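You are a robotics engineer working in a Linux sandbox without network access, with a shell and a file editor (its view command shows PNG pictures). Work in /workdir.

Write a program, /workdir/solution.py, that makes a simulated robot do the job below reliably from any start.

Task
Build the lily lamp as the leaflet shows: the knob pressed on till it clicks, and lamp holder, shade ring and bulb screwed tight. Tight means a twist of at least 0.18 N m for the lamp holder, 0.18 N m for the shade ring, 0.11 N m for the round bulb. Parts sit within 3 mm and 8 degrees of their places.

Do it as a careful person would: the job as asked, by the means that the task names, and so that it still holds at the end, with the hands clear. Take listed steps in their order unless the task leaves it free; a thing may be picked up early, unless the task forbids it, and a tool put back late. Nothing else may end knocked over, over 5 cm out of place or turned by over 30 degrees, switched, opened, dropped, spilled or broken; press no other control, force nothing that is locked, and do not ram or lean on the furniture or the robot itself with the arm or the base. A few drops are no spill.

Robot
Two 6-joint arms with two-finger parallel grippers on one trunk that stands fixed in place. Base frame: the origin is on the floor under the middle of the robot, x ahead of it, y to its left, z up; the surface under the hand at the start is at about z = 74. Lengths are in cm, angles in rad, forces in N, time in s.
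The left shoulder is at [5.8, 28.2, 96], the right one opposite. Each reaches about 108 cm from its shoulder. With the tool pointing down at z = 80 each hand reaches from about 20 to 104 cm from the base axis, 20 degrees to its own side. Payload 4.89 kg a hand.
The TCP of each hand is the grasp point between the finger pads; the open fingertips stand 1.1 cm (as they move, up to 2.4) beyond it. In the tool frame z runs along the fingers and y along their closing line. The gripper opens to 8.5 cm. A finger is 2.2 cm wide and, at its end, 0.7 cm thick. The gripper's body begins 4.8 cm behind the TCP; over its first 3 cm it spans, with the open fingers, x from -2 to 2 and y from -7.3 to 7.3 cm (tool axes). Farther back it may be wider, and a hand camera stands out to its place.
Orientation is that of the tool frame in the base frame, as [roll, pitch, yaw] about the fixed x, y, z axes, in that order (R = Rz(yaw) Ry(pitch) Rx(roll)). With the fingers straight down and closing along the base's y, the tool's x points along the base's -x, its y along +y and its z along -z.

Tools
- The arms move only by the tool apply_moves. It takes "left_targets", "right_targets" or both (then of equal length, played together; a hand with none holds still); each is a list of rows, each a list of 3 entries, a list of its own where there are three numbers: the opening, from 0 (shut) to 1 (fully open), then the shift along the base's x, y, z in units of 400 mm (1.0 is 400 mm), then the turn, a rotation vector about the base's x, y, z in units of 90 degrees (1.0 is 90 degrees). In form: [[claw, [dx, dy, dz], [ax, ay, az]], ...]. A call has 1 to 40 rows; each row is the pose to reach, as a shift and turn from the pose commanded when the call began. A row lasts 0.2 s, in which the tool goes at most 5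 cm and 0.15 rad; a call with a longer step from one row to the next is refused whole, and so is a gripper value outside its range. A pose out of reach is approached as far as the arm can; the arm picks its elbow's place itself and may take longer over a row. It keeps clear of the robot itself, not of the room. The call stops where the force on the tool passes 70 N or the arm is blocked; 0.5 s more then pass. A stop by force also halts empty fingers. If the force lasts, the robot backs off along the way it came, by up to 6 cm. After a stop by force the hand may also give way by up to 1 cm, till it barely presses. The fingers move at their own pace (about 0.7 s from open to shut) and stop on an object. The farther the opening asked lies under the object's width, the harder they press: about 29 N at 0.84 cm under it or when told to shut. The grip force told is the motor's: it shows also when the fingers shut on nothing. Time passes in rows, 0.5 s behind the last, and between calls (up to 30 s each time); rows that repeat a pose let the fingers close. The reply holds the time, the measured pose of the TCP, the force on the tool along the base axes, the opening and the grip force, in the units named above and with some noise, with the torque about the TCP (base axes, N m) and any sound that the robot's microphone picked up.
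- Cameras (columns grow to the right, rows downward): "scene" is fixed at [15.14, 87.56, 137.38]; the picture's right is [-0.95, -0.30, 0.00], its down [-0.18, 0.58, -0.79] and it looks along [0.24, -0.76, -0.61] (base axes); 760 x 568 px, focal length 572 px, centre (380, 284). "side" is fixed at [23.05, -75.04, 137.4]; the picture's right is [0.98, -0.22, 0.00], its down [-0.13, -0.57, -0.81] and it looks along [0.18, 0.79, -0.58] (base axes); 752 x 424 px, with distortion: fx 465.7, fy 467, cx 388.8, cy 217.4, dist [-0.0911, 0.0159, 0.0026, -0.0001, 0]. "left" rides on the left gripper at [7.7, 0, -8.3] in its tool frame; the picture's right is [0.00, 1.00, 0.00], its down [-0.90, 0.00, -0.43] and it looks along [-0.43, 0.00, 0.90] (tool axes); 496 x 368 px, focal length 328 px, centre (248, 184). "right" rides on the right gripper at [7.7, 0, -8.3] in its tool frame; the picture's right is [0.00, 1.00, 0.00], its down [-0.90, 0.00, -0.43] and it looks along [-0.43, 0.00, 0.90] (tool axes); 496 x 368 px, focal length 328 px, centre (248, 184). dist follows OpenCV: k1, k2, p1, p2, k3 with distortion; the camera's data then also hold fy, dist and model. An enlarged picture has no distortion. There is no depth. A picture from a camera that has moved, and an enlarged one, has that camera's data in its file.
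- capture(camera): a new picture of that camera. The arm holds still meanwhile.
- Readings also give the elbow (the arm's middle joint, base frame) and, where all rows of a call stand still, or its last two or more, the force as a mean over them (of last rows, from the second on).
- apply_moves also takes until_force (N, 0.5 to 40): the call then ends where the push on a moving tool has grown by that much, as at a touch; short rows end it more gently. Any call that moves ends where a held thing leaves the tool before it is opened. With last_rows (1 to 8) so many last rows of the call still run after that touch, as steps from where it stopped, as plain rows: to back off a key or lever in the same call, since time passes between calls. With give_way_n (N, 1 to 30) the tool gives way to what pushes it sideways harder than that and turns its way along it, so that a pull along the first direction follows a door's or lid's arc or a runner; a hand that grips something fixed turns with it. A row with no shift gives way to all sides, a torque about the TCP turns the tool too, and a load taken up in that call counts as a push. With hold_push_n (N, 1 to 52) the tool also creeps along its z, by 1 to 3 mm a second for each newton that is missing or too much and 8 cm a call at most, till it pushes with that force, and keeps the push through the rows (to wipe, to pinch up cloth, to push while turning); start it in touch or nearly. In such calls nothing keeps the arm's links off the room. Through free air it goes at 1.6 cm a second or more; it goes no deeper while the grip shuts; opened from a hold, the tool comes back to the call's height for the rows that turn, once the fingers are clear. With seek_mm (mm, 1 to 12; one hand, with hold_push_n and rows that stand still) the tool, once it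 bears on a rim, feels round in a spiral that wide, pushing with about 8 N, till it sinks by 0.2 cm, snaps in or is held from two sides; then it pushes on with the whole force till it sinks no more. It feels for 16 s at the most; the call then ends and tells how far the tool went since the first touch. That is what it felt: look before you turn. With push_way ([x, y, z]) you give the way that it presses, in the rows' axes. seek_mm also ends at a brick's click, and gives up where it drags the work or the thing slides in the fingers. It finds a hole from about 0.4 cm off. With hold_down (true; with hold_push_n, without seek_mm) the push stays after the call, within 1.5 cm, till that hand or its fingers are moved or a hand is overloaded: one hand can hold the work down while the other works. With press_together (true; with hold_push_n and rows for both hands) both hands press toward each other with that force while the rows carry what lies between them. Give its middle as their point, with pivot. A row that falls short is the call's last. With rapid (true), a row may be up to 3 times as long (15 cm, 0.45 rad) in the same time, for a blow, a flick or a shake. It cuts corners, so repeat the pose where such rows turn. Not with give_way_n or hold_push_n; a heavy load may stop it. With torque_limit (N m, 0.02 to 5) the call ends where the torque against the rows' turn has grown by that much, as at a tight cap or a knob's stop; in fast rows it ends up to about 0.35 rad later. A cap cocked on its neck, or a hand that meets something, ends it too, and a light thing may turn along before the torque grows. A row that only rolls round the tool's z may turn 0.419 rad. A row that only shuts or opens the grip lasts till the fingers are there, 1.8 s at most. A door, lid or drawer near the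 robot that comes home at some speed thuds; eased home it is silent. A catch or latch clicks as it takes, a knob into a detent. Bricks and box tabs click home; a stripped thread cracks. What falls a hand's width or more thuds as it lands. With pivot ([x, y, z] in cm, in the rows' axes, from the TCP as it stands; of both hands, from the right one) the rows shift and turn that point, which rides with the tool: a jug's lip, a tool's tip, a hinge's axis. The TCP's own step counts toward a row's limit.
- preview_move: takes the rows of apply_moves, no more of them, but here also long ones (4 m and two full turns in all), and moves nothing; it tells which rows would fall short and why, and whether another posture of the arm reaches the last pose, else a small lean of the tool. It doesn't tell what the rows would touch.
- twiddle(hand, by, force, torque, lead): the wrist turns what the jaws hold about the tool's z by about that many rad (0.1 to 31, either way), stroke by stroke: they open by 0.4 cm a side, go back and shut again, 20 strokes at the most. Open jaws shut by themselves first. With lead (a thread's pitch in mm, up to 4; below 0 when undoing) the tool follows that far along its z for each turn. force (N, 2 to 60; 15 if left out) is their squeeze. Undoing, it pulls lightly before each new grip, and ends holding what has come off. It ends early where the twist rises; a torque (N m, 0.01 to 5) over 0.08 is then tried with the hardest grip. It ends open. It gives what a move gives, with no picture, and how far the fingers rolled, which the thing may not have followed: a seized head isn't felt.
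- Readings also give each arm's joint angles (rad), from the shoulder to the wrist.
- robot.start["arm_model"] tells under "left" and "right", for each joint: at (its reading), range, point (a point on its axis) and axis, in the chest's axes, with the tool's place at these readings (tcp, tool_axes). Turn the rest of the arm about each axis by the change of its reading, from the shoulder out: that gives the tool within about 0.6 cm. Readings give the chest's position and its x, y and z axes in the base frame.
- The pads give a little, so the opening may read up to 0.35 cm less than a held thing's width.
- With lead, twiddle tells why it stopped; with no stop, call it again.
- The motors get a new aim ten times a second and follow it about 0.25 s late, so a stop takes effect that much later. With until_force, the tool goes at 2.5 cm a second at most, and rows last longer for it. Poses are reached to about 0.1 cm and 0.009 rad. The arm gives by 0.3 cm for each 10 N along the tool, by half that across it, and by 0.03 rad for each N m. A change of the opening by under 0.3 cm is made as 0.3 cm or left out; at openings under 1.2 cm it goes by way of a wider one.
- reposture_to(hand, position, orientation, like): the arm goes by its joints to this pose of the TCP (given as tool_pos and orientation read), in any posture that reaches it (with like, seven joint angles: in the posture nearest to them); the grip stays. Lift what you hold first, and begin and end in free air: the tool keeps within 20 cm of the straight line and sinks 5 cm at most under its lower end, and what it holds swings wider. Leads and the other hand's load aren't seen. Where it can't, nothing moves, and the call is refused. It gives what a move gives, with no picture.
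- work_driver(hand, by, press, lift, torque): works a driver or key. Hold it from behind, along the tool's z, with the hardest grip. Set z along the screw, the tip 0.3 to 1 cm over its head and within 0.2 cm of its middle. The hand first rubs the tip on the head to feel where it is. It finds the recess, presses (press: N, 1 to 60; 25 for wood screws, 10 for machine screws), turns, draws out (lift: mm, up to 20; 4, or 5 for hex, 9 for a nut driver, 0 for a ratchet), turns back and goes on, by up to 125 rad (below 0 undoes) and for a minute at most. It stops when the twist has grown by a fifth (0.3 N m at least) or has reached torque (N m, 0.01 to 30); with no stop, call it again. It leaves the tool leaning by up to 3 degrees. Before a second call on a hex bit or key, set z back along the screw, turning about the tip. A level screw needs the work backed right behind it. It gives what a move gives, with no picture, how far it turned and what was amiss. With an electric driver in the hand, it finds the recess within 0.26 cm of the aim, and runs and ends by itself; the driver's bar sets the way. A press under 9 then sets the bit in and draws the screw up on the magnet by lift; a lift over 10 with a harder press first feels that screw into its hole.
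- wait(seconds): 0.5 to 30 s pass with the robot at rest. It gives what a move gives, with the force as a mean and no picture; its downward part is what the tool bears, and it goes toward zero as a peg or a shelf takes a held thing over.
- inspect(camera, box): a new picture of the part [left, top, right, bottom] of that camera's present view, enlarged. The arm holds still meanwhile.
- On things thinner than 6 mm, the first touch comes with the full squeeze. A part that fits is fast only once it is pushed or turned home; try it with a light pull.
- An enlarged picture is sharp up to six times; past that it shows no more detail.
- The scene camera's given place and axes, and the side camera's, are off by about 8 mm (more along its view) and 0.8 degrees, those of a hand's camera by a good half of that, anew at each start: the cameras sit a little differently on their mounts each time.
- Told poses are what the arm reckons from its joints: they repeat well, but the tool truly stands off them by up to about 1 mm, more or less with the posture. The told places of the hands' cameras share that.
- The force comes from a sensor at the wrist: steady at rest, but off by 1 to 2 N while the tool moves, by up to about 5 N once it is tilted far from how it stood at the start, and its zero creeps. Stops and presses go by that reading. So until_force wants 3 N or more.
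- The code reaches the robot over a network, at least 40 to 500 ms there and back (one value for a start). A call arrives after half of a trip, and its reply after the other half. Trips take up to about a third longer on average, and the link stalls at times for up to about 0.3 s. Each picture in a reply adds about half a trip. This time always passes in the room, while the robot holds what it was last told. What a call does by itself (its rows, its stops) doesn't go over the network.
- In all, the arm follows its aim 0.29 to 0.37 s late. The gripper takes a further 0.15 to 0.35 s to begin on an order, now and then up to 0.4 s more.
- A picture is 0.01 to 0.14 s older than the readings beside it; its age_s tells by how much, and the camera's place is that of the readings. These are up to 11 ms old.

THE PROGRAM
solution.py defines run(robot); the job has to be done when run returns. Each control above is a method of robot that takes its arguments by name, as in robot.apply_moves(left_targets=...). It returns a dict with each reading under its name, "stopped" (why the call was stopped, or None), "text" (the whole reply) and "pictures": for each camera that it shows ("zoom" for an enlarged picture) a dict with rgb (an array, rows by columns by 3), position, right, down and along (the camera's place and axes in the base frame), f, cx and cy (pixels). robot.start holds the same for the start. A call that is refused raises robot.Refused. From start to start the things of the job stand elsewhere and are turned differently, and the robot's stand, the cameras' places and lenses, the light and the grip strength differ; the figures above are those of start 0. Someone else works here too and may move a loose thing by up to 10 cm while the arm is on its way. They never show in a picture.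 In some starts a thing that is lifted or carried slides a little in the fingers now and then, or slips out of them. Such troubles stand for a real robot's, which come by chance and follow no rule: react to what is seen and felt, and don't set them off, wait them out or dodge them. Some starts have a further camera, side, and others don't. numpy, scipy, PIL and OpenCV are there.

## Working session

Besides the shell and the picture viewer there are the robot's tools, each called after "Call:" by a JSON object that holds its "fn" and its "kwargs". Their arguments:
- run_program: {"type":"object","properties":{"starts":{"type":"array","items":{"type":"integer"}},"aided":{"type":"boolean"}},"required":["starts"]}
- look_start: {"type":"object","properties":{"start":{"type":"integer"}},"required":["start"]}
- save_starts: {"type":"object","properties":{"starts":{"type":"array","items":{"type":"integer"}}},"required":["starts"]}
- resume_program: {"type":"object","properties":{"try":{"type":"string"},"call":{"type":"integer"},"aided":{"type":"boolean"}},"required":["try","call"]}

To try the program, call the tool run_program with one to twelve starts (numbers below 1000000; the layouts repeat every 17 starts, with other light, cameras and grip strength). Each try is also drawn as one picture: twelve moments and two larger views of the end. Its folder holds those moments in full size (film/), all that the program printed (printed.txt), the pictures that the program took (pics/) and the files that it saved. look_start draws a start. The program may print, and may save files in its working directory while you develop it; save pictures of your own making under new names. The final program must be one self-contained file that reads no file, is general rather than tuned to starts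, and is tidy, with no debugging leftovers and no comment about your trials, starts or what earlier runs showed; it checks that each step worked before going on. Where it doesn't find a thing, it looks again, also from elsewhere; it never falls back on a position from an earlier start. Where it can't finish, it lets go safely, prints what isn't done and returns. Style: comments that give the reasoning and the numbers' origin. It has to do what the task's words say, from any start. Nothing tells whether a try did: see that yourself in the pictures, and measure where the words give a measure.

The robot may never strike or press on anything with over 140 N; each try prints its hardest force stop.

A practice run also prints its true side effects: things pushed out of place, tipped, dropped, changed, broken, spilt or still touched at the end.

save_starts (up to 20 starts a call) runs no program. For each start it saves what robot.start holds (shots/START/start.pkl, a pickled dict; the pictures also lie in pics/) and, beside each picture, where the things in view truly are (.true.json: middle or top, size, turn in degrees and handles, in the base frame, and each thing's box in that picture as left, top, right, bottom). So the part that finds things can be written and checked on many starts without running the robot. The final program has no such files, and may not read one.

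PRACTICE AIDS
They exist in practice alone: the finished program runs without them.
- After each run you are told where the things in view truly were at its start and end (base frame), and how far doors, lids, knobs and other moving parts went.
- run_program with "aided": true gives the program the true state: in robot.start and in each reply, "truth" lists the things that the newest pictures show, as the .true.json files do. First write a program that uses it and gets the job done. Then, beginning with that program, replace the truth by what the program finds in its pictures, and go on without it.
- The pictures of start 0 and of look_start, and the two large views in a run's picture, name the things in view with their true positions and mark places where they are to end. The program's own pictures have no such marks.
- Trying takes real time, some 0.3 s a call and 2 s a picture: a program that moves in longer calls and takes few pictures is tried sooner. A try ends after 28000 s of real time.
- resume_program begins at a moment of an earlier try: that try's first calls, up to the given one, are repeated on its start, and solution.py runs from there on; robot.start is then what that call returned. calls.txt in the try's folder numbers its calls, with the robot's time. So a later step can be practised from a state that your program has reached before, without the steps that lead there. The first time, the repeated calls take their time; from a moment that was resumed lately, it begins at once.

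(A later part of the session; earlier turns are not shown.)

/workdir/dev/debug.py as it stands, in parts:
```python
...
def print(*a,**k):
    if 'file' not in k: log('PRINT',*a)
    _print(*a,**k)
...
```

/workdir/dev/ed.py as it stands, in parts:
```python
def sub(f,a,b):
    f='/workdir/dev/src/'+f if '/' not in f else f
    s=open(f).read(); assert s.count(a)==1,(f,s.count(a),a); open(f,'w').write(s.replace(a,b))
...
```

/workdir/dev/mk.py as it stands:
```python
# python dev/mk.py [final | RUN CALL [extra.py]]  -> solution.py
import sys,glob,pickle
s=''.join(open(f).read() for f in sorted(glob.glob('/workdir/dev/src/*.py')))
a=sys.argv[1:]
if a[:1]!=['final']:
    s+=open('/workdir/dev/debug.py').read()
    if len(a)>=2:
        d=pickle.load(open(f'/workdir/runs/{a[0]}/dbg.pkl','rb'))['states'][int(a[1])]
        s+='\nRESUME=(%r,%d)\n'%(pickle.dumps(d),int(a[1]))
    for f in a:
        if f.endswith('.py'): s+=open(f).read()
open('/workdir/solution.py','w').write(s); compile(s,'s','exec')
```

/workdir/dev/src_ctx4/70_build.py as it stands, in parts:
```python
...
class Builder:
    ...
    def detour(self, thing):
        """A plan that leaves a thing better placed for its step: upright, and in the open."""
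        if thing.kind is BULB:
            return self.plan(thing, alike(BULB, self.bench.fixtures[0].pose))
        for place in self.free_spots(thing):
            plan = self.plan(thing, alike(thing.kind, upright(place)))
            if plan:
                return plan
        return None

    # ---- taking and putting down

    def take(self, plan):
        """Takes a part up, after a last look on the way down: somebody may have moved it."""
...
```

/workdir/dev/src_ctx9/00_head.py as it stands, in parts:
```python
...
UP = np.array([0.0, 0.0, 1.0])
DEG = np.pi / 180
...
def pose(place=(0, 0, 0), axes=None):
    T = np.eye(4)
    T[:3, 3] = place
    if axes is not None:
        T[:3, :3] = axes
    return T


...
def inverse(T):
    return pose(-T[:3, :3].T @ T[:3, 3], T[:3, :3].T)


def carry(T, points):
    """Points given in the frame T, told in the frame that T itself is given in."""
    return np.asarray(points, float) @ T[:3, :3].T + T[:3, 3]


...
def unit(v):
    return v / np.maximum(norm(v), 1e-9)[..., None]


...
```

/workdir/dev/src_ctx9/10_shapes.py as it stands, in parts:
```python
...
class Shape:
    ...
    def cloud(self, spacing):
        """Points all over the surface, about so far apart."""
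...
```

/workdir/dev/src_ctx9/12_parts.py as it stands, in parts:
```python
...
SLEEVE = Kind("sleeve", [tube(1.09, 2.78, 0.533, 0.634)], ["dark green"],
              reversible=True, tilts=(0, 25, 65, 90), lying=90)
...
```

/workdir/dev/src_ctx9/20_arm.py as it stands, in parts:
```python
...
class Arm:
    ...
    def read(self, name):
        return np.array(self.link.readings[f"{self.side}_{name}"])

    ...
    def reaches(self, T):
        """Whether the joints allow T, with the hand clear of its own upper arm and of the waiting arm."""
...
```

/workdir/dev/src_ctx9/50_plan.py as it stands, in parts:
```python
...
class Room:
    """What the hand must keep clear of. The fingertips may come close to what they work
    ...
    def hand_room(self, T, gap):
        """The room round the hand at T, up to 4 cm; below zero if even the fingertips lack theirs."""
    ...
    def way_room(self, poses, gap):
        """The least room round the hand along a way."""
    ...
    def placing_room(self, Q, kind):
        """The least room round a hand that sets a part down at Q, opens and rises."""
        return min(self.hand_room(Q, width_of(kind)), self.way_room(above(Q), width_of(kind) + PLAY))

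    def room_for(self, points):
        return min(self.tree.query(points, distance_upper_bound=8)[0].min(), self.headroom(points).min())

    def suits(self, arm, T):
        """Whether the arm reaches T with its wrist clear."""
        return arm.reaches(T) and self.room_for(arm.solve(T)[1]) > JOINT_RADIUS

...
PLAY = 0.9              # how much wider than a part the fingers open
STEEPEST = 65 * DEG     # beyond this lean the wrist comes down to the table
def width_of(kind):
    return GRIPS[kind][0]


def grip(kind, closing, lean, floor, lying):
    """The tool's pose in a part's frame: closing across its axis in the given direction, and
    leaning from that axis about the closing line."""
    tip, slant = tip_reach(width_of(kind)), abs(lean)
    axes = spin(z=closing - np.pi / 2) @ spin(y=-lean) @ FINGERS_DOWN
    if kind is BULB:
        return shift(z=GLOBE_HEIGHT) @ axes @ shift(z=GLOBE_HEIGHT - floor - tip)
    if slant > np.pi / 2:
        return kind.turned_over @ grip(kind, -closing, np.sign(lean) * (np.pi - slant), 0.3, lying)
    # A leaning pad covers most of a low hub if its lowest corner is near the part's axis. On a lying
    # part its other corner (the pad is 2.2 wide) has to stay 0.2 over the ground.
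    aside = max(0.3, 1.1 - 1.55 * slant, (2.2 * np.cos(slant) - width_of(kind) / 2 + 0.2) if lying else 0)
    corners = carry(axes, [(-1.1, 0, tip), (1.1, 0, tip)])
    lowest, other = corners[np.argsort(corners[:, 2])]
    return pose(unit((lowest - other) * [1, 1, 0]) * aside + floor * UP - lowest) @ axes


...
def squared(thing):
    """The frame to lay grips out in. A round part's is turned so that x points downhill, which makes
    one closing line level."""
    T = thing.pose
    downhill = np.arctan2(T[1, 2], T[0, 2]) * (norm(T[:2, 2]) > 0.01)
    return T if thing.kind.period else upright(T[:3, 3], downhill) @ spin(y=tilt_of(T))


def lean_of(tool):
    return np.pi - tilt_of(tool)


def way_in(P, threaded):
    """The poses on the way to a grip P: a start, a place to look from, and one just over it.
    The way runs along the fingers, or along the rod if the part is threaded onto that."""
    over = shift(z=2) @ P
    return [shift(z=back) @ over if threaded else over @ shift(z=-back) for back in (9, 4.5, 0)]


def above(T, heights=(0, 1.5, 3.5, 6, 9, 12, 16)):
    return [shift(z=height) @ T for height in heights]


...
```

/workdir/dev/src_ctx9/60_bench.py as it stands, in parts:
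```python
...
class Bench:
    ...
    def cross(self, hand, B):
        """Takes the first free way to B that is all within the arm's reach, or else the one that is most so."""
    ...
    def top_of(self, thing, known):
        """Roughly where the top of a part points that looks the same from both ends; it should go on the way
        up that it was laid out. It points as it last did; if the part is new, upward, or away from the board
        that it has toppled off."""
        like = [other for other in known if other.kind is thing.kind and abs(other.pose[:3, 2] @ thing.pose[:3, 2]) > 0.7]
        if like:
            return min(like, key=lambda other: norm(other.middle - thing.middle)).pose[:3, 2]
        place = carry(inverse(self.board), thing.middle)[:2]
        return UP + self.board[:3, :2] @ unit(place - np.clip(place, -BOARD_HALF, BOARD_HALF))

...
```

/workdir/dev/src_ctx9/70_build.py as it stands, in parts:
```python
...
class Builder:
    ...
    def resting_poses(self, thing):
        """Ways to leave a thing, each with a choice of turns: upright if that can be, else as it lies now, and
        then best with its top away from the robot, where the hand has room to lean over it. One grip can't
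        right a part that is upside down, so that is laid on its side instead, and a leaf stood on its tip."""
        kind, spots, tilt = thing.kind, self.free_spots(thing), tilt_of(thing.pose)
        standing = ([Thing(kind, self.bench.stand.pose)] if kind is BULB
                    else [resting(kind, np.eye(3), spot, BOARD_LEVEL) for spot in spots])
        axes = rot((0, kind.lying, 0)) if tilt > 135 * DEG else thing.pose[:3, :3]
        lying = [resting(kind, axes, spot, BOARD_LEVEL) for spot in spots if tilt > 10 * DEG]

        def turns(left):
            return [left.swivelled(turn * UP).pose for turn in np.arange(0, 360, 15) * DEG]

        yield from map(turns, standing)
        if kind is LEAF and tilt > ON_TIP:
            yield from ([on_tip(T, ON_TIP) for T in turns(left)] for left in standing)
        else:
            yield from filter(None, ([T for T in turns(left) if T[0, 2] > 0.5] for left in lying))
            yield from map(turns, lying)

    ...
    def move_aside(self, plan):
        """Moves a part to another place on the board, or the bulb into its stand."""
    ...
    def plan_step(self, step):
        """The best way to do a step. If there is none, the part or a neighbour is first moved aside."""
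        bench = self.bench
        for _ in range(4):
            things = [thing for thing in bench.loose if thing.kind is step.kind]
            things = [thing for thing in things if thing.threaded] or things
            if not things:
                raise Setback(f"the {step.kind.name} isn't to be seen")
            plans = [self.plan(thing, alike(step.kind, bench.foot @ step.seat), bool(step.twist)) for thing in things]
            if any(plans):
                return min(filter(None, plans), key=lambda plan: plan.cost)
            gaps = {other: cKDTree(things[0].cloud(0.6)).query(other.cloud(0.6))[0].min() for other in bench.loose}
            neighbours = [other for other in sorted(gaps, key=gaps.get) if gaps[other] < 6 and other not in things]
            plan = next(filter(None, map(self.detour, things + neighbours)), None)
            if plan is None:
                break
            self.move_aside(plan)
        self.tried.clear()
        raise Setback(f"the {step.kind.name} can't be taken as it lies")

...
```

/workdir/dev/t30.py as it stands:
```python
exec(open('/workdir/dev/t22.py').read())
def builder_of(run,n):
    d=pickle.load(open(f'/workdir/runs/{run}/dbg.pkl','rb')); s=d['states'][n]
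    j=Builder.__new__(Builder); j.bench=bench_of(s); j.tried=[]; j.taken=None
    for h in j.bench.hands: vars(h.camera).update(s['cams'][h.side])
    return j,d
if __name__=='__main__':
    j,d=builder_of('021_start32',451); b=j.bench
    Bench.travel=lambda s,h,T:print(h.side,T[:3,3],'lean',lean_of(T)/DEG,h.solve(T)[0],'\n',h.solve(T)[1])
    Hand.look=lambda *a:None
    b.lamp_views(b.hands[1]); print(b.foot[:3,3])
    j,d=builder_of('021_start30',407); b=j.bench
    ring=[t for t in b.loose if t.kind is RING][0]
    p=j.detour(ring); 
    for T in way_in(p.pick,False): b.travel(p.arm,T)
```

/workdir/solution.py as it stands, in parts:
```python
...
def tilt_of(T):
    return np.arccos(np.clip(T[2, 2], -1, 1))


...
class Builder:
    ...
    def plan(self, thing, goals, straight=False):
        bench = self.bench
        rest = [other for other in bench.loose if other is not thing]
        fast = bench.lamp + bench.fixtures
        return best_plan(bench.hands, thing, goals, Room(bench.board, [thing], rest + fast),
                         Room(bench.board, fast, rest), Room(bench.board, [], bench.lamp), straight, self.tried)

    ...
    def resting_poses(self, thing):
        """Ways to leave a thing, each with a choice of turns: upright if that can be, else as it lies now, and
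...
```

```bash
cd /workdir; cat dev/ed.py; python - <<'E'
exec(open('/workdir/dev/ed.py').read())
sub('50_plan.py','''    # A leaning pad covers most of a low hub if its lowest corner is near the part's axis. On a lying
    # part its other corner (the pad is 2.2 wide) has to stay 0.2 over the ground.
    aside = max(0.3, 1.1 - 1.55 * slant, (2.2 * np.cos(slant) - width_of(kind) / 2 + 0.2) if lying else 0)
    corners = carry(axes, [(-1.1, 0, tip), (1.1, 0, tip)])
    lowest, other = corners[np.argsort(corners[:, 2])]
    return pose(unit((lowest - other) * [1, 1, 0]) * aside + floor * UP - lowest) @ axes
''','''    # A leaning pad covers most of a low hub if its lowest corner is just short of the part's axis. Its other
    # corner (the pad is 2.2 wide) has to reach 0.7 past the axis, or the part is squeezed out; on a lying
    # part it has to stay 0.2 over the ground.
    across, side = 2.2 * np.cos(slant), np.copysign(1, lean)
    short = max(min(0.3, across - 0.7), 1.1 - 1.55 * slant, across - width_of(kind) / 2 + 0.2 if lying else -np.inf)
    corner = floor * UP - side * short * np.cross(axes[:3, 1], UP)
    return pose(corner - carry(axes, (1.1 * side, 0, tip))) @ axes
''')
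sub('70_build.py','''            if plan is None:
                break
            self.move_aside(plan)
        self.tried.clear()
        raise Setback''','''            if plan:
                self.move_aside(plan)
            elif self.tried:        # only grips that have been tried are left
                self.tried.clear()
            else:
                break
        raise Setback''')
E
cat > dev/t60.py <<'E'
import glob,re
def load(d):
    g={}
    exec(''.join(open(f).read() for f in sorted(glob.glob(f'/workdir/dev/{d}/*.py'))),g); return g
a,b=load('src_ctx9'),load('src')
import numpy as np
for name in('SLEEVE','KNOB','LEAF','RING','HOLDER','LARGE'):
  for lying in(False,True):
    out=[]
    for lean in range(-170,180,10):
        d=max(np.abs(a['grip'](a[name],c,np.radians(lean),0.5,lying)-b['grip'](b[name],c,np.radians(lean),0.5,lying)).max() for c in(0,1,2.5,4))
        if d>1e-6: out.append((lean,round(d,2)))
    print(name,lying,out)
E
python dev/t60.py
```

```text
def sub(f,a,b):
    f='/workdir/dev/src/'+f if '/' not in f else f
    s=open(f).read(); assert s.count(a)==1,(f,s.count(a),a); open(f,'w').write(s.replace(a,b))
def span(f,a,b,new):
    f='/workdir/dev/src/'+f
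    s=open(f).read(); assert s.count(a)==1,(f,s.count(a),a); i=s.index(a); j=s.index(b,i+1) if b else len(s); open(f,'w').write(s[:i]+new+s[j:])
SLEEVE False [(-110, np.float64(0.25)), (-100, np.float64(0.62)), (-90, np.float64(0.7)), (-80, np.float64(0.62)), (-70, np.float64(0.25)), (70, np.float64(0.25)), (80, np.float64(0.62)), (90, np.float64(0.7)), (100, np.float64(0.62)), (110, np.float64(0.25))]
SLEEVE True [(-110, np.float64(0.25)), (-100, np.float64(0.62)), (-90, np.float64(0.7)), (-80, np.float64(0.62)), (-70, np.float64(0.25)), (0, np.float64(0.42)), (70, np.float64(0.25)), (80, np.float64(0.62)), (90, np.float64(0.7)), (100, np.float64(0.62)), (110, np.float64(0.25))]
KNOB False [(-110, np.float64(0.25)), (-100, np.float64(0.62)), (-90, np.float64(0.7)), (-80, np.float64(0.62)), (-70, np.float64(0.25)), (70, np.float64(0.25)), (80, np.float64(0.62)), (90, np.float64(0.7)), (100, np.float64(0.62)), (110, np.float64(0.25))]
KNOB True [(-110, np.float64(0.25)), (-100, np.float64(0.62)), (-90, np.float64(0.7)), (-80, np.float64(0.62)), (-70, np.float64(0.25)), (0, np.float64(0.4)), (70, np.float64(0.25)), (80, np.float64(0.62)), (90, np.float64(0.7)), (100, np.float64(0.62)), (110, np.float64(0.25))]
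LEAF False [(-110, np.float64(0.25)), (-100, np.float64(0.62)), (-90, np.float64(0.7)), (-80, np.float64(0.62)), (-70, np.float64(0.25)), (70, np.float64(0.25)), (80, np.float64(0.62)), (90, np.float64(0.7)), (100, np.float64(0.62)), (110, np.float64(0.25))]
LEAF True [(-110, np.float64(0.25)), (-100, np.float64(0.62)), (-90, np.float64(0.7)), (-80, np.float64(0.62)), (-70, np.float64(0.25)), (0, np.float64(0.23)), (70, np.float64(0.25)), (80, np.float64(0.62)), (90, np.float64(0.7)), (100, np.float64(0.62)), (110, np.float64(0.25))]
RING False [(-110, np.float64(0.25)), (-100, np.float64(0.62)), (-90, np.float64(0.7)), (-80, np.float64(0.62)), (-70, np.float64(0.25)), (70, np.float64(0.25)), (80, np.float64(0.62)), (90, np.float64(0.7)), (100, np.float64(0.62)), (110, np.float64(0.25))]
RING True [(-110, np.float64(0.25)), (-100, np.float64(0.62)), (-90, np.float64(0.7)), (-80, np.float64(0.62)), (-70, np.float64(0.25)), (70, np.float64(0.25)), (80, np.float64(0.62)), (90, np.float64(0.7)), (100, np.float64(0.62)), (110, np.float64(0.25))]
HOLDER False [(-110, np.float64(0.25)), (-100, np.float64(0.62)), (-90, np.float64(0.7)), (-80, np.float64(0.62)), (-70, np.float64(0.25)), (70, np.float64(0.25)), (80, np.float64(0.62)), (90, np.float64(0.7)), (100, np.float64(0.62)), (110, np.float64(0.25))]
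HOLDER True [(-110, np.float64(0.25)), (-100, np.float64(0.62)), (-90, np.float64(0.7)), (-80, np.float64(0.62)), (-70, np.float64(0.25)), (70, np.float64(0.25)), (80, np.float64(0.62)), (90, np.float64(0.7)), (100, np.float64(0.62)), (110, np.float64(0.25))]
LARGE False [(-110, np.float64(0.25)), (-100, np.float64(0.62)), (-90, np.float64(0.7)), (-80, np.float64(0.62)), (-70, np.float64(0.25)), (70, np.float64(0.25)), (80, np.float64(0.62)), (90, np.float64(0.7)), (100, np.float64(0.62)), (110, np.float64(0.25))]
LARGE True [(-110, np.float64(0.25)), (-100, np.float64(0.62)), (-90, np.float64(0.7)), (-80, np.float64(0.62)), (-70, np.float64(0.25)), (70, np.float64(0.25)), (80, np.float64(0.62)), (90, np.float64(0.7)), (100, np.float64(0.62)), (110, np.float64(0.25))]
```

```bash
cd /workdir; cat dev/x_stopn.py; tail -12 dev/debug.py; python dev/mk.py 035_start78 189 dev/x_stopn.py
```

```text
_mountn=Builder.mount
def mountn(j,s):
    if not hasattr(j,'first'): j.first=len(j.bench.mounted)
    if len(j.bench.mounted)>j.first: raise SystemError('stop')
    _mountn(j,s)
Builder.mount=mountn
ATTEMPTS=3
    try:
        if 'RESUME' in globals():
            d=pickle.loads(RESUME[0]); DBG.n=RESUME[1]
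            job=Builder(robot); restore(job,d); resumed(job)
        else: _run(robot)
    except Exception: log(traceback.format_exc()); _print(traceback.format_exc()[-300:])
    finally:
        log('END',np.array(DBG.events)); pickle.dump(dict(shots=DBG.shots,states=DBG.states),open('dbg.pkl','wb'))
def resumed(job):
    ready=job.get_ready
    def skip(): job.get_ready=ready
    job.get_ready=skip; job.build()
```

Call:
{"fn": "resume_program", "kwargs": {"try": "035_start78", "call": 189, "aided": true}}

```text
start 78: the program ran to its end; ended at 870 s after 124 calls; force stops 0; side effects: none; picture: runs/036_start78/film.png
truly, at the start (base frame, cm): lamp foot middle [49.0, 8.3, 82.4], turned -90.0 degrees; stem sleeve middle [25.4, 25.2, 75.1], turned 75.0 degrees; stem leaf middle [35.0, 43.6, 76.2], turned 114.0 degrees; stem sleeve middle [37.8, 9.7, 76.3], turned 3.0 degrees; stem leaf middle [30.8, 33.9, 76.2], turned 177.0 degrees; stem sleeve middle [26.3, 7.2, 75.1], turned 92.0 degrees; green star calyx middle [56.5, 21.4, 75.5], turned -90.0 degrees; large petal whorl middle [51.0, 39.9, 76.8], turned -90.0 degrees; medium petal whorl middle [53.0, -10.1, 77.1], turned -90.0 degrees; small petal whorl middle [43.0, -26.2, 77.3], turned -90.0 degrees; lamp holder middle [40.4, -9.5, 77.3], turned 78.0 degrees; shade ring middle [30.6, -18.8, 75.5], turned -153.0 degrees; round bulb middle [32.4, -26.9, 76.5], turned -19.0 degrees; dimmer knob middle [38.2, 18.4, 75.7], turned -175.0 degrees; lily lamp leaflet middle [75.4, 20.3, 87.3], turned -89.0 degrees; red plug middle [67.6, -40.9, 74.7], turned -90.0 degrees
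truly, at the end (base frame, cm): lamp foot middle [49.0, 8.3, 82.4], turned -90.0 degrees; stem sleeve middle [25.4, 25.2, 75.1], turned 75.0 degrees; stem leaf middle [47.6, 12.1, 81.2], turned 111.0 degrees; stem sleeve middle [49.0, 8.3, 78.5], turned 20.0 degrees; stem leaf middle [30.8, 33.9, 76.2], turned 177.0 degrees; stem sleeve middle [26.3, 7.2, 75.1], turned 92.0 degrees; green star calyx middle [56.5, 21.4, 75.5], turned -90.0 degrees; large petal whorl middle [51.0, 39.8, 76.8], turned -90.0 degrees; medium petal whorl middle [53.0, -10.1, 77.1], turned -90.0 degrees; small petal whorl middle [43.0, -26.2, 77.3], turned -90.0 degrees; lamp holder middle [40.4, -9.5, 77.3], turned 78.0 degrees; shade ring middle [30.6, -18.8, 75.5], turned -153.0 degrees; round bulb middle [32.6, -26.4, 76.5], turned 25.0 degrees; dimmer knob middle [46.4, 4.9, 77.9], turned 171.0 degrees; white lead middle [56.7, -59.5, 74.3]; red lead middle [56.7, -44.5, 74.3]
Step 4: the sleeve can't be taken as it lies.
Step 4: the sleeve can't be taken as it lies.
Step 4: the sleeve can't be taken as it lies.
Not done: sleeve, leaf, sleeve, calyx, lamp holder, large whorl, medium whorl, small whorl, shade ring, bulb.
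```

```bash
cd /workdir; export OMP_NUM_THREADS=1; cat dev/t22.py | head -40; cat > dev/t61.py <<'E'
import sys
src=open('/workdir/dev/t30.py').read().split("if __name__")[0]; exec(src)
j,d=builder_of('035_start78',189); b=j.bench
for th in [t for t in b.loose if t.kind is SLEEVE]:
    print(th.middle,th.pose[:3,2])
    rest=[o for o in b.loose if o is not th]; fast=b.lamp+b.fixtures
    R=Room(b.board,[th],rest+fast); T=squared(th); gap=width_of(SLEEVE)+PLAY
    for lean in range(-170,180,10):
        for cl in (90,):
          for fl in (0.7,0.3):
            G=grip(SLEEVE,cl*DEG,lean*DEG,fl,True); P=T@G
            if lean_of(P)<STEEPEST: print(lean,fl,'lean',round(lean_of(P)/DEG),P[:3,3],'room',round(float(R.hand_room(P,gap)),2),[R.suits(a,P) for a in b.hands])
E
python dev/t61.py
```

```text
exec(open('/workdir/dev/rv.py').read())
np.set_printoptions(precision=2,suppress=True)
class FakeLink:
    readings={f'{s}_{k}':v for s in('left','right') for k,v in dict(grasp_force=0,finger_gap=3).items()}
def bench_of(s):
    b=Bench(FakeLink()); b.board,b.foot=s['board'],s['foot']; b.mounted,b.loose=things(s['mounted']),things(s['loose']); return b
[25.37 25.15 75.09] [-0.97  0.26  0.  ]
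-150 0.7 lean 60 [26.87 24.74 76.36] room -3.25 [False, np.True_]
-150 0.3 lean 60 [26.87 24.74 76.36] room -3.25 [False, np.True_]
-140 0.7 lean 50 [26.78 24.76 76.6 ] room -0.89 [False, np.True_]
-140 0.3 lean 50 [26.78 24.76 76.6 ] room -0.89 [False, np.True_]
-130 0.7 lean 40 [26.63 24.81 76.76] room 1.48 [False, np.True_]
-130 0.3 lean 40 [26.63 24.81 76.76] room 1.48 [False, np.True_]
-120 0.7 lean 30 [26.4  24.87 76.93] room 2.27 [False, np.True_]
-120 0.3 lean 30 [26.4  24.87 76.93] room 2.27 [False, np.True_]
-110 0.7 lean 20 [26.11 24.95 77.04] room 2.37 [False, np.True_]
-110 0.3 lean 20 [26.11 24.95 77.04] room 2.37 [False, np.True_]
-100 0.7 lean 10 [25.76 25.04 76.96] room 2.38 [False, np.True_]
-100 0.3 lean 10 [25.76 25.04 76.96] room 2.38 [False, np.True_]
30 0.7 lean 60 [23.48 25.66 76.36] room -17.18 [False, False]
30 0.3 lean 60 [23.86 25.56 76.36] room -17.07 [False, False]
40 0.7 lean 50 [23.56 25.64 76.6 ] room -15.49 [False, False]
40 0.3 lean 50 [23.95 25.54 76.6 ] room -15.1 [False, False]
50 0.7 lean 40 [23.72 25.6  76.76] room -12.42 [False, False]
50 0.3 lean 40 [24.1  25.49 76.76] room -12.03 [False, False]
60 0.7 lean 30 [23.94 25.54 76.93] room -8.63 [False, False]
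60 0.3 lean 30 [24.33 25.43 76.93] room -8.24 [False, False]
70 0.7 lean 20 [24.24 25.46 77.04] room -4.82 [False, False]
70 0.3 lean 20 [24.62 25.35 77.04] room -4.72 [False, False]
80 0.7 lean 10 [24.58 25.36 76.96] room -1.74 [False, False]
80 0.3 lean 10 [24.97 25.26 76.96] room -1.35 [False, False]
90 0.7 lean 0 [24.97 25.26 76.81] room 2.4 [False, False]
90 0.3 lean 0 [25.36 25.15 76.81] room 2.4 [False, False]
[26.3   7.17 75.09] [-1.   -0.03 -0.  ]
-150 0.7 lean 60 [27.85  7.22 76.36] room -3.25 [np.False_, np.False_]
-150 0.3 lean 60 [27.85  7.22 76.36] room -3.25 [np.False_, np.False_]
-140 0.7 lean 50 [27.77  7.22 76.6 ] room -0.89 [np.False_, np.False_]
-140 0.3 lean 50 [27.77  7.22 76.6 ] room -0.89 [np.False_, np.False_]
-130 0.7 lean 40 [27.61  7.21 76.76] room 1.45 [np.True_, np.True_]
-130 0.3 lean 40 [27.61  7.21 76.76] room 1.45 [np.True_, np.True_]
-120 0.7 lean 30 [27.37  7.21 76.93] room 2.27 [np.True_, np.True_]
-120 0.3 lean 30 [27.37  7.21 76.93] room 2.27 [np.True_, np.True_]
-110 0.7 lean 20 [27.07  7.2  77.04] room 2.37 [np.True_, np.True_]
-110 0.3 lean 20 [27.07  7.2  77.04] room 2.37 [np.True_, np.True_]
-100 0.7 lean 10 [26.71  7.19 76.96] room 2.38 [np.True_, np.True_]
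-100 0.3 lean 10 [26.71  7.19 76.96] room 2.38 [np.True_, np.True_]
30 0.7 lean 60 [24.34  7.11 76.36] room -3.15 [False, False]
30 0.3 lean 60 [24.74  7.12 76.36] room -2.75 [False, False]
40 0.7 lean 50 [24.43  7.11 76.6 ] room -1.64 [np.False_, np.False_]
40 0.3 lean 50 [24.83  7.12 76.6 ] room -1.24 [np.False_, np.False_]
50 0.7 lean 40 [24.59  7.12 76.76] room -0.55 [np.False_, np.False_]
50 0.3 lean 40 [24.99  7.13 76.76] room -0.55 [np.False_, np.True_]
60 0.7 lean 30 [24.83  7.12 76.93] room 1.27 [np.False_, np.True_]
60 0.3 lean 30 [25.23  7.14 76.93] room 1.27 [np.False_, np.True_]
70 0.7 lean 20 [25.13  7.13 77.04] room 2.56 [np.False_, np.True_]
70 0.3 lean 20 [25.53  7.15 77.04] room 2.43 [np.False_, np.True_]
80 0.7 lean 10 [25.49  7.15 76.96] room 2.47 [np.False_, np.True_]
80 0.3 lean 10 [25.89  7.16 76.96] room 2.41 [np.False_, np.True_]
90 0.7 lean 0 [25.89  7.16 76.81] room 2.4 [np.True_, np.True_]
90 0.3 lean 0 [26.29  7.17 76.81] room 2.4 [np.True_, np.True_]
```

```bash
cd /workdir; export OMP_NUM_THREADS=1; head -12 runs/036_start78/log.txt | cut -c1-200; cat > dev/t62.py <<'E'
import sys,time
src=open('/workdir/dev/t30.py').read().split("if __name__")[0]; exec(src)
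j,d=builder_of('035_start78',189); b=j.bench
for th in [t for t in b.loose if t.kind is SLEEVE]:
    print(th.middle,th.pose[:3,2])
    for goals in j.resting_poses(th):
        t=time.time(); p=j.plan(th,goals); print('  ',len(goals),goals[0][:3,3],tilt_of(goals[0])/DEG,p and (p.arm.side,p.cost,lean_of(p.pick)/DEG,p.goal[:3,2]),time.time()-t)
E
python dev/t62.py; grep -n "def resting_poses" -A22 solution.py | head -5
```

```text
 189    0.0 == mount 3 sleeve
 189    0.0 PRINT Step 4: the sleeve can't be taken as it lies.
 189    0.0 == take_stock
 207  558.2     fit_lamp n 648 worth 0.70
 207  558.2   sight left moved [-0.03  0.03] 0.00 err [-0.05  0.03  0.  ] tilt 0/0 yawerr 0.2
 207  558.2     fit find_threaded worth 0.26 shift [-0.07  0.09 -0.18] turn [-1.47 -3.85 -0.37]
 207  558.2   threaded None
 211  571.6 examine large whorl [50.94 39.8  76.68] -> [50.99 39.85 76.7 ] tilt 0 err [-0.01  0.05 -0.  ] tilt 0/0 yawerr 0.1
 215  581.4 examine leaf [30.87 33.81 76.12] -> [30.84 33.85 76.15] tilt 0 err [ 0.02 -0.05  0.  ] tilt 0/0 yawerr 0.2
 219  594.4 examine sleeve [25.52 25.05 75.39] -> [25.37 25.16 75.09] tilt 90 err [-0.03 -0.04 -0.01] tilt 90/90
 223  605.8 examine calyx [56.82 22.22 75.43] -> [56.76 22.26 75.48] tilt 0 err [-0.03 -0.07  0.  ] tilt 0/0 yawerr 0.1
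 227  615.6 examine sleeve [26.45  7.1  75.39] -> [26.31  7.13 75.09] tilt 90 err [ 0.01 -0.07 -0.01] tilt 90/90
[25.37 25.15 75.09] [-0.97  0.26  0.  ]
   24 [35.96 22.32 74.9 ] 0.0 None 0.6728503704071045
   24 [35.95 16.32 74.9 ] 0.0 None 0.42055678367614746
   24 [41.96 24.32 74.9 ] 0.0 None 0.46088457107543945
   8 [34.98 23.31 75.99] 89.99999811669846 None 0.1504509449005127
   8 [34.97 17.31 75.99] 89.99999811669846 None 0.14994335174560547
   8 [40.98 25.31 75.99] 89.99999811669846 None 0.14621782302856445
   24 [37.3  21.96 75.99] 89.99999811669846 None 0.1496140956878662
   24 [37.29 15.96 75.99] 89.99999811669846 None 0.15020084381103516
   24 [43.3  23.96 75.99] 89.99999811669846 None 0.1461641788482666
[26.3   7.17 75.09] [-1.   -0.03 -0.  ]
   24 [35.95 20.32 74.9 ] 0.0 None 0.4070005416870117
   24 [35.95  0.32 74.9 ] 0.0 None 0.5080583095550537
   24 [41.96 24.32 74.9 ] 0.0 None 0.474837064743042
   8 [35.22 21.51 75.99] 90.00000172455452 None 1.4672784805297852
   8 [35.21  1.51 75.99] 90.00000172455452 None 1.8160042762756348
   8 [41.22 25.5  75.99] 90.00000172455452 None 1.620319128036499
   24 [37.34 20.37 75.99] 90.00000172455452 None 3.6626760959625244
   24 [37.34  0.37 75.99] 90.00000172455452 None 4.33448338508606
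   24 [43.34 24.37 75.99] 90.00000172455452 None 4.037209987640381
1788:    def resting_poses(self, thing):
1789-        """Ways to leave a thing, each with a choice of turns: upright if that can be, else as it lies now, and
1790-        then best with its top away from the robot, where the hand has room to lean over it. One grip can't
1791-        right a part that is upside down, so that is laid on its side instead, and a leaf stood on its tip."""
1792-        kind, spots, tilt = thing.kind, self.free_spots(thing), tilt_of(thing.pose)
```

```bash
cd /workdir; export OMP_NUM_THREADS=1; cat > dev/t63.py <<'E'
import sys,time
src=open('/workdir/dev/t30.py').read().split("if __name__")[0]; exec(src)
j,d=builder_of('035_start78',189); b=j.bench
th=[t for t in b.loose if t.kind is SLEEVE][1]
goals=list(j.resting_poses(th))[3]
rest=[o for o in b.loose if o is not th]; fast=b.lamp+b.fixtures
R=Room(b.board,[th],rest+fast); PR=Room(b.board,fast,rest); LR=Room(b.board,[],b.lamp); T=squared(th); gap=width_of(SLEEVE)+PLAY
for lean in (-110,-100,90,80,70):
    G=grip(SLEEVE,90*DEG,lean*DEG,0.7,True); P=T@G
    path=way_in(P,False); path+=above(path[0],(4,8,13))
    print(lean,[round(float(PR.placing_room(g@G,SLEEVE)),2) for g in goals],[all(R.suits(a,X) for X in [P]+path[:4]) for a in b.hands],R.way_room([P]+path,gap),[round(LR.room_for(carry(X@inverse(P),th.cloud(0.6))),2) for X in path],[[a.reaches(g@G) for g in goals] for a in b.hands])
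E
python dev/t63.py
```

```text
-110 [-1.0, -1.0, -1.0, -1.0, -1.0, -1.0, -1.0, -1.0] [True, True] 2.3692203 [np.float64(9.56), np.float64(5.33), np.float64(1.34), np.float64(11.95), np.float64(11.95), np.float64(11.95)] [[True, True, False, False, False, False, False, False], [np.False_, np.False_, np.False_, False, False, False, False, False]]
-100 [-1.0, -1.0, -1.0, -1.0, -1.0, -1.0, -1.0, -1.0] [True, True] 2.3785255 [np.float64(9.96), np.float64(5.53), np.float64(1.34), np.float64(10.44), np.float64(11.7), np.float64(11.7)] [[True, True, True, False, False, False, False, False], [True, True, True, True, True, False, False, False]]
90 [-1.0, -1.0, -1.0, -1.0, -1.0, -1.0, -1.0, -1.0] [True, True] 2.404097 [np.float64(8.88), np.float64(5.65), np.float64(1.34), np.float64(9.0), np.float64(11.69), np.float64(11.69)] [[True, True, True, True, True, False, False, False], [True, True, True, True, True, True, True, False]]
80 [-1.0, -1.0, -1.0, -1.0, -1.0, -1.0, -1.0, -1.0] [False, True] 2.4736726 [np.float64(7.31), np.float64(5.74), np.float64(1.34), np.float64(8.86), np.float64(11.74), np.float64(11.74)] [[True, True, True, True, True, True, False, False], [True, True, True, True, True, True, True, True]]
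70 [-1.0, -1.0, -1.0, -1.0, -1.0, -1.0, -1.0, -1.0] [False, True] 2.557307 [np.float64(5.8), np.float64(5.8), np.float64(1.34), np.float64(8.46), np.float64(11.79), np.float64(11.79)] [[True, True, True, True, True, True, True, False], [True, True, True, True, True, True, np.False_, np.False_]]
```

```bash
cd /workdir; export OMP_NUM_THREADS=1; python - <<'E'
exec(open('/workdir/dev/ed.py').read())
sub('70_build.py','''else thing.pose[:3, :3]
        lying''','''else squared(thing)[:3, :3]
        lying''')
E
python dev/t62.py
```

```text
[25.37 25.15 75.09] [-0.97  0.26  0.  ]
   24 [35.96 22.32 74.9 ] 0.0 None 0.6161305904388428
   24 [35.95 16.32 74.9 ] 0.0 None 0.39729881286621094
   24 [41.96 24.32 74.9 ] 0.0 None 0.42596960067749023
   8 [34.98 23.31 75.99] 89.99999811669846 ('left', np.float64(0.9088664045175248), np.float64(20.007898548419593), array([0.5 , 0.86, 0.  ])) 0.2911381721496582
   8 [34.97 17.31 75.99] 89.99999811669846 ('left', np.float64(0.9073907757727981), np.float64(20.007898548419593), array([0.5 , 0.86, 0.  ])) 0.32338786125183105
   8 [40.98 25.31 75.99] 89.99999811669846 ('left', np.float64(0.9161151660694469), np.float64(20.007898548419593), array([0.87, 0.5 , 0.  ])) 0.3242514133453369
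   24 [37.3  21.96 75.99] 89.99999811669846 ('left', np.float64(0.8932488992225609), np.float64(20.007898548419593), array([-0.97,  0.26,  0.  ])) 0.45548176765441895
   24 [37.29 15.96 75.99] 89.99999811669846 ('left', np.float64(0.8987914204043372), np.float64(20.007898548419593), array([-0.7 ,  0.71,  0.  ])) 0.5581161975860596
   24 [43.3  23.96 75.99] 89.99999811669846 ('left', np.float64(0.8955822496305994), np.float64(20.007898548419593), array([-0.86,  0.5 ,  0.  ])) 0.5283548831939697
[26.3   7.17 75.09] [-1.   -0.03 -0.  ]
   24 [35.95 20.32 74.9 ] 0.0 None 0.35206007957458496
   24 [35.95  0.32 74.9 ] 0.0 None 0.42621898651123047
   24 [41.96 24.32 74.9 ] 0.0 None 0.41292881965637207
   8 [35.22 21.51 75.99] 90.00000172455452 ('left', np.float64(0.3166604523742679), np.float64(0.011667890483558088), array([ 0.53, -0.85, -0.  ])) 0.18394112586975098
   8 [35.21  1.51 75.99] 90.00000172455452 ('left', np.float64(0.3209423471575721), np.float64(0.011667890483558088), array([ 0.53, -0.85, -0.  ])) 0.187697172164917
   8 [41.22 25.5  75.99] 90.00000172455452 ('left', np.float64(0.3152641229592571), np.float64(0.011667890483558088), array([ 0.53, -0.85, -0.  ])) 0.18754911422729492
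   24 [37.34 20.37 75.99] 90.00000172455452 ('left', np.float64(0.30095232616289835), np.float64(0.011667890483558088), array([-0.85, -0.53, -0.  ])) 0.2645392417907715
   24 [37.34  0.37 75.99] 90.00000172455452 ('left', np.float64(0.3004100853638385), np.float64(0.011667890483558088), array([-1.  , -0.03, -0.  ])) 0.3291890621185303
   24 [43.34 24.37 75.99] 90.00000172455452 ('left', np.float64(0.3047915455039554), np.float64(0.011667890483558088), array([-0.47, -0.88, -0.  ])) 0.3190600872039795
```

```bash
cd /workdir; export OMP_NUM_THREADS=1; python dev/mk.py final; awk 'length>120{print FILENAME":"FNR": "length}' dev/src/*.py; python -m pyflakes solution.py 2>&1 | head; python - <<'E'
import re,ast
s=open('/workdir/solution.py').read()
t=ast.parse(s); names=set()
for n in ast.walk(t):
    if isinstance(n,(ast.FunctionDef,ast.ClassDef)): names.add(n.name)
for n in t.body:
    if isinstance(n,ast.Assign):
        for x in ast.walk(n.targets[0]):
            if isinstance(x,ast.Name): names.add(x.id)
print([n for n in names if len(re.findall(r'\b%s\b'%n,s))<2])
L=s.split('\n')
for i,l in enumerate(L):
    if re.match(r'(def |class |@|# -----)',l) and i>2 and not L[i-1].startswith('@') and not (L[i-1]=='' and (L[i-2]=='' or L[i-2].startswith('# -----'))): print('blank',i+1,l[:60])
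    if l=='' and L[i-1]=='' and L[i-2]=='' : print('three',i+1)
E
(python dev/dry.py 200 208 > /tmp/dry_a.txt 2>&1 &) ; python dev/dry.py 209 216 > /tmp/dry_b.txt 2>&1; sleep 45; cut -c1-200 /tmp/dry_a.txt /tmp/dry_b.txt | tail -50
```

```text
dev/src/60_bench.py:302: 122
python3.13: No module named pyflakes
['run']
blank 309 # ----------------------------------------------------------
blank 352 # ----------------------------------------------------------
blank 1116 # ----------------------------------------------------------
200 [44.  7.] -90 ok ['aside sleeve 90', 'aside shade ring 0'] 37s
201 [49.   5.4] -90 ok ['aside sleeve 90'] 32s
202 [44.   4.3] -90 ok ['aside sleeve 90', 'aside sleeve 90'] 38s
203 [49.   3.1] -90 ok ['aside sleeve 90', 'aside sleeve 90'] 37s
204 [59.   8.7] -90 ok ['aside sleeve 90'] 28s
205 [54.   1.7] -90 ok ['aside knob 90', "rows out 1 over -0.43 left ['put_on', 'take']", "rows out 1 over -0.43 left ['mount', 'put_on']"] 31s
206 [54.   3.7] -90 ok [] 31s
207 [44.   4.9] -90 ok ['aside sleeve 90', 'aside sleeve 90', 'aside sleeve 90', 'aside sleeve 90'] 46s
209 [59.  6.] -90 ok ['aside sleeve 90', 'aside shade ring 0'] 32s
210 [49.   7.2] -90 ok ['aside sleeve 90', 'aside sleeve 90'] 33s
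211 [44.   3.5] -90 ok ['aside sleeve 90'] 34s
212 [44.   2.5] 62 ok [] 36s
213 [44.   7.5] -90 ok ['aside sleeve 90'] 33s
214 [44.   4.1] 169 ok ['aside sleeve 90', 'aside sleeve 90', 'aside sleeve 90', 'aside shade ring 0', 'aside shade ring 0'] 49s
215 [64.  -0.4] -172 ok [] 28s
```

```bash
cd /workdir; export OMP_NUM_THREADS=1; tail -2 /tmp/dry_a.txt /tmp/dry_b.txt | cut -c1-200; python - <<'E'
exec(open('/workdir/dev/ed.py').read())
sub('60_bench.py','''        like = [other for other in known if other.kind is thing.kind and abs(other.pose[:3, 2] @ thing.pose[:3, 2]) > 0.7]
''','''        axis = thing.pose[:3, 2]
        like = [other for other in known if other.kind is thing.kind and abs(other.pose[:3, 2] @ axis) > 0.7]
''')
for f in('15_hand.py','20_arm.py','50_plan.py'):
    p='/workdir/dev/src/'+f; s=open(p).read(); open(p,'w').write('\n'+s)
E
python dev/mk.py final; python - <<'E'
import re
L=open('/workdir/solution.py').read().split('\n')
for i,l in enumerate(L):
    if re.match(r'(def |class |@|# -----)',l) and i>2 and not L[i-1].startswith('@') and not (L[i-1]=='' and (L[i-2]=='' or L[i-2].startswith('# -----'))): print('blank',i+1,l[:60])
    if l=='' and L[i-1]=='' and L[i-2]=='' : print('three',i+1)
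E
python dev/mk.py
```

```text
tail: option used in invalid context -- 2
```

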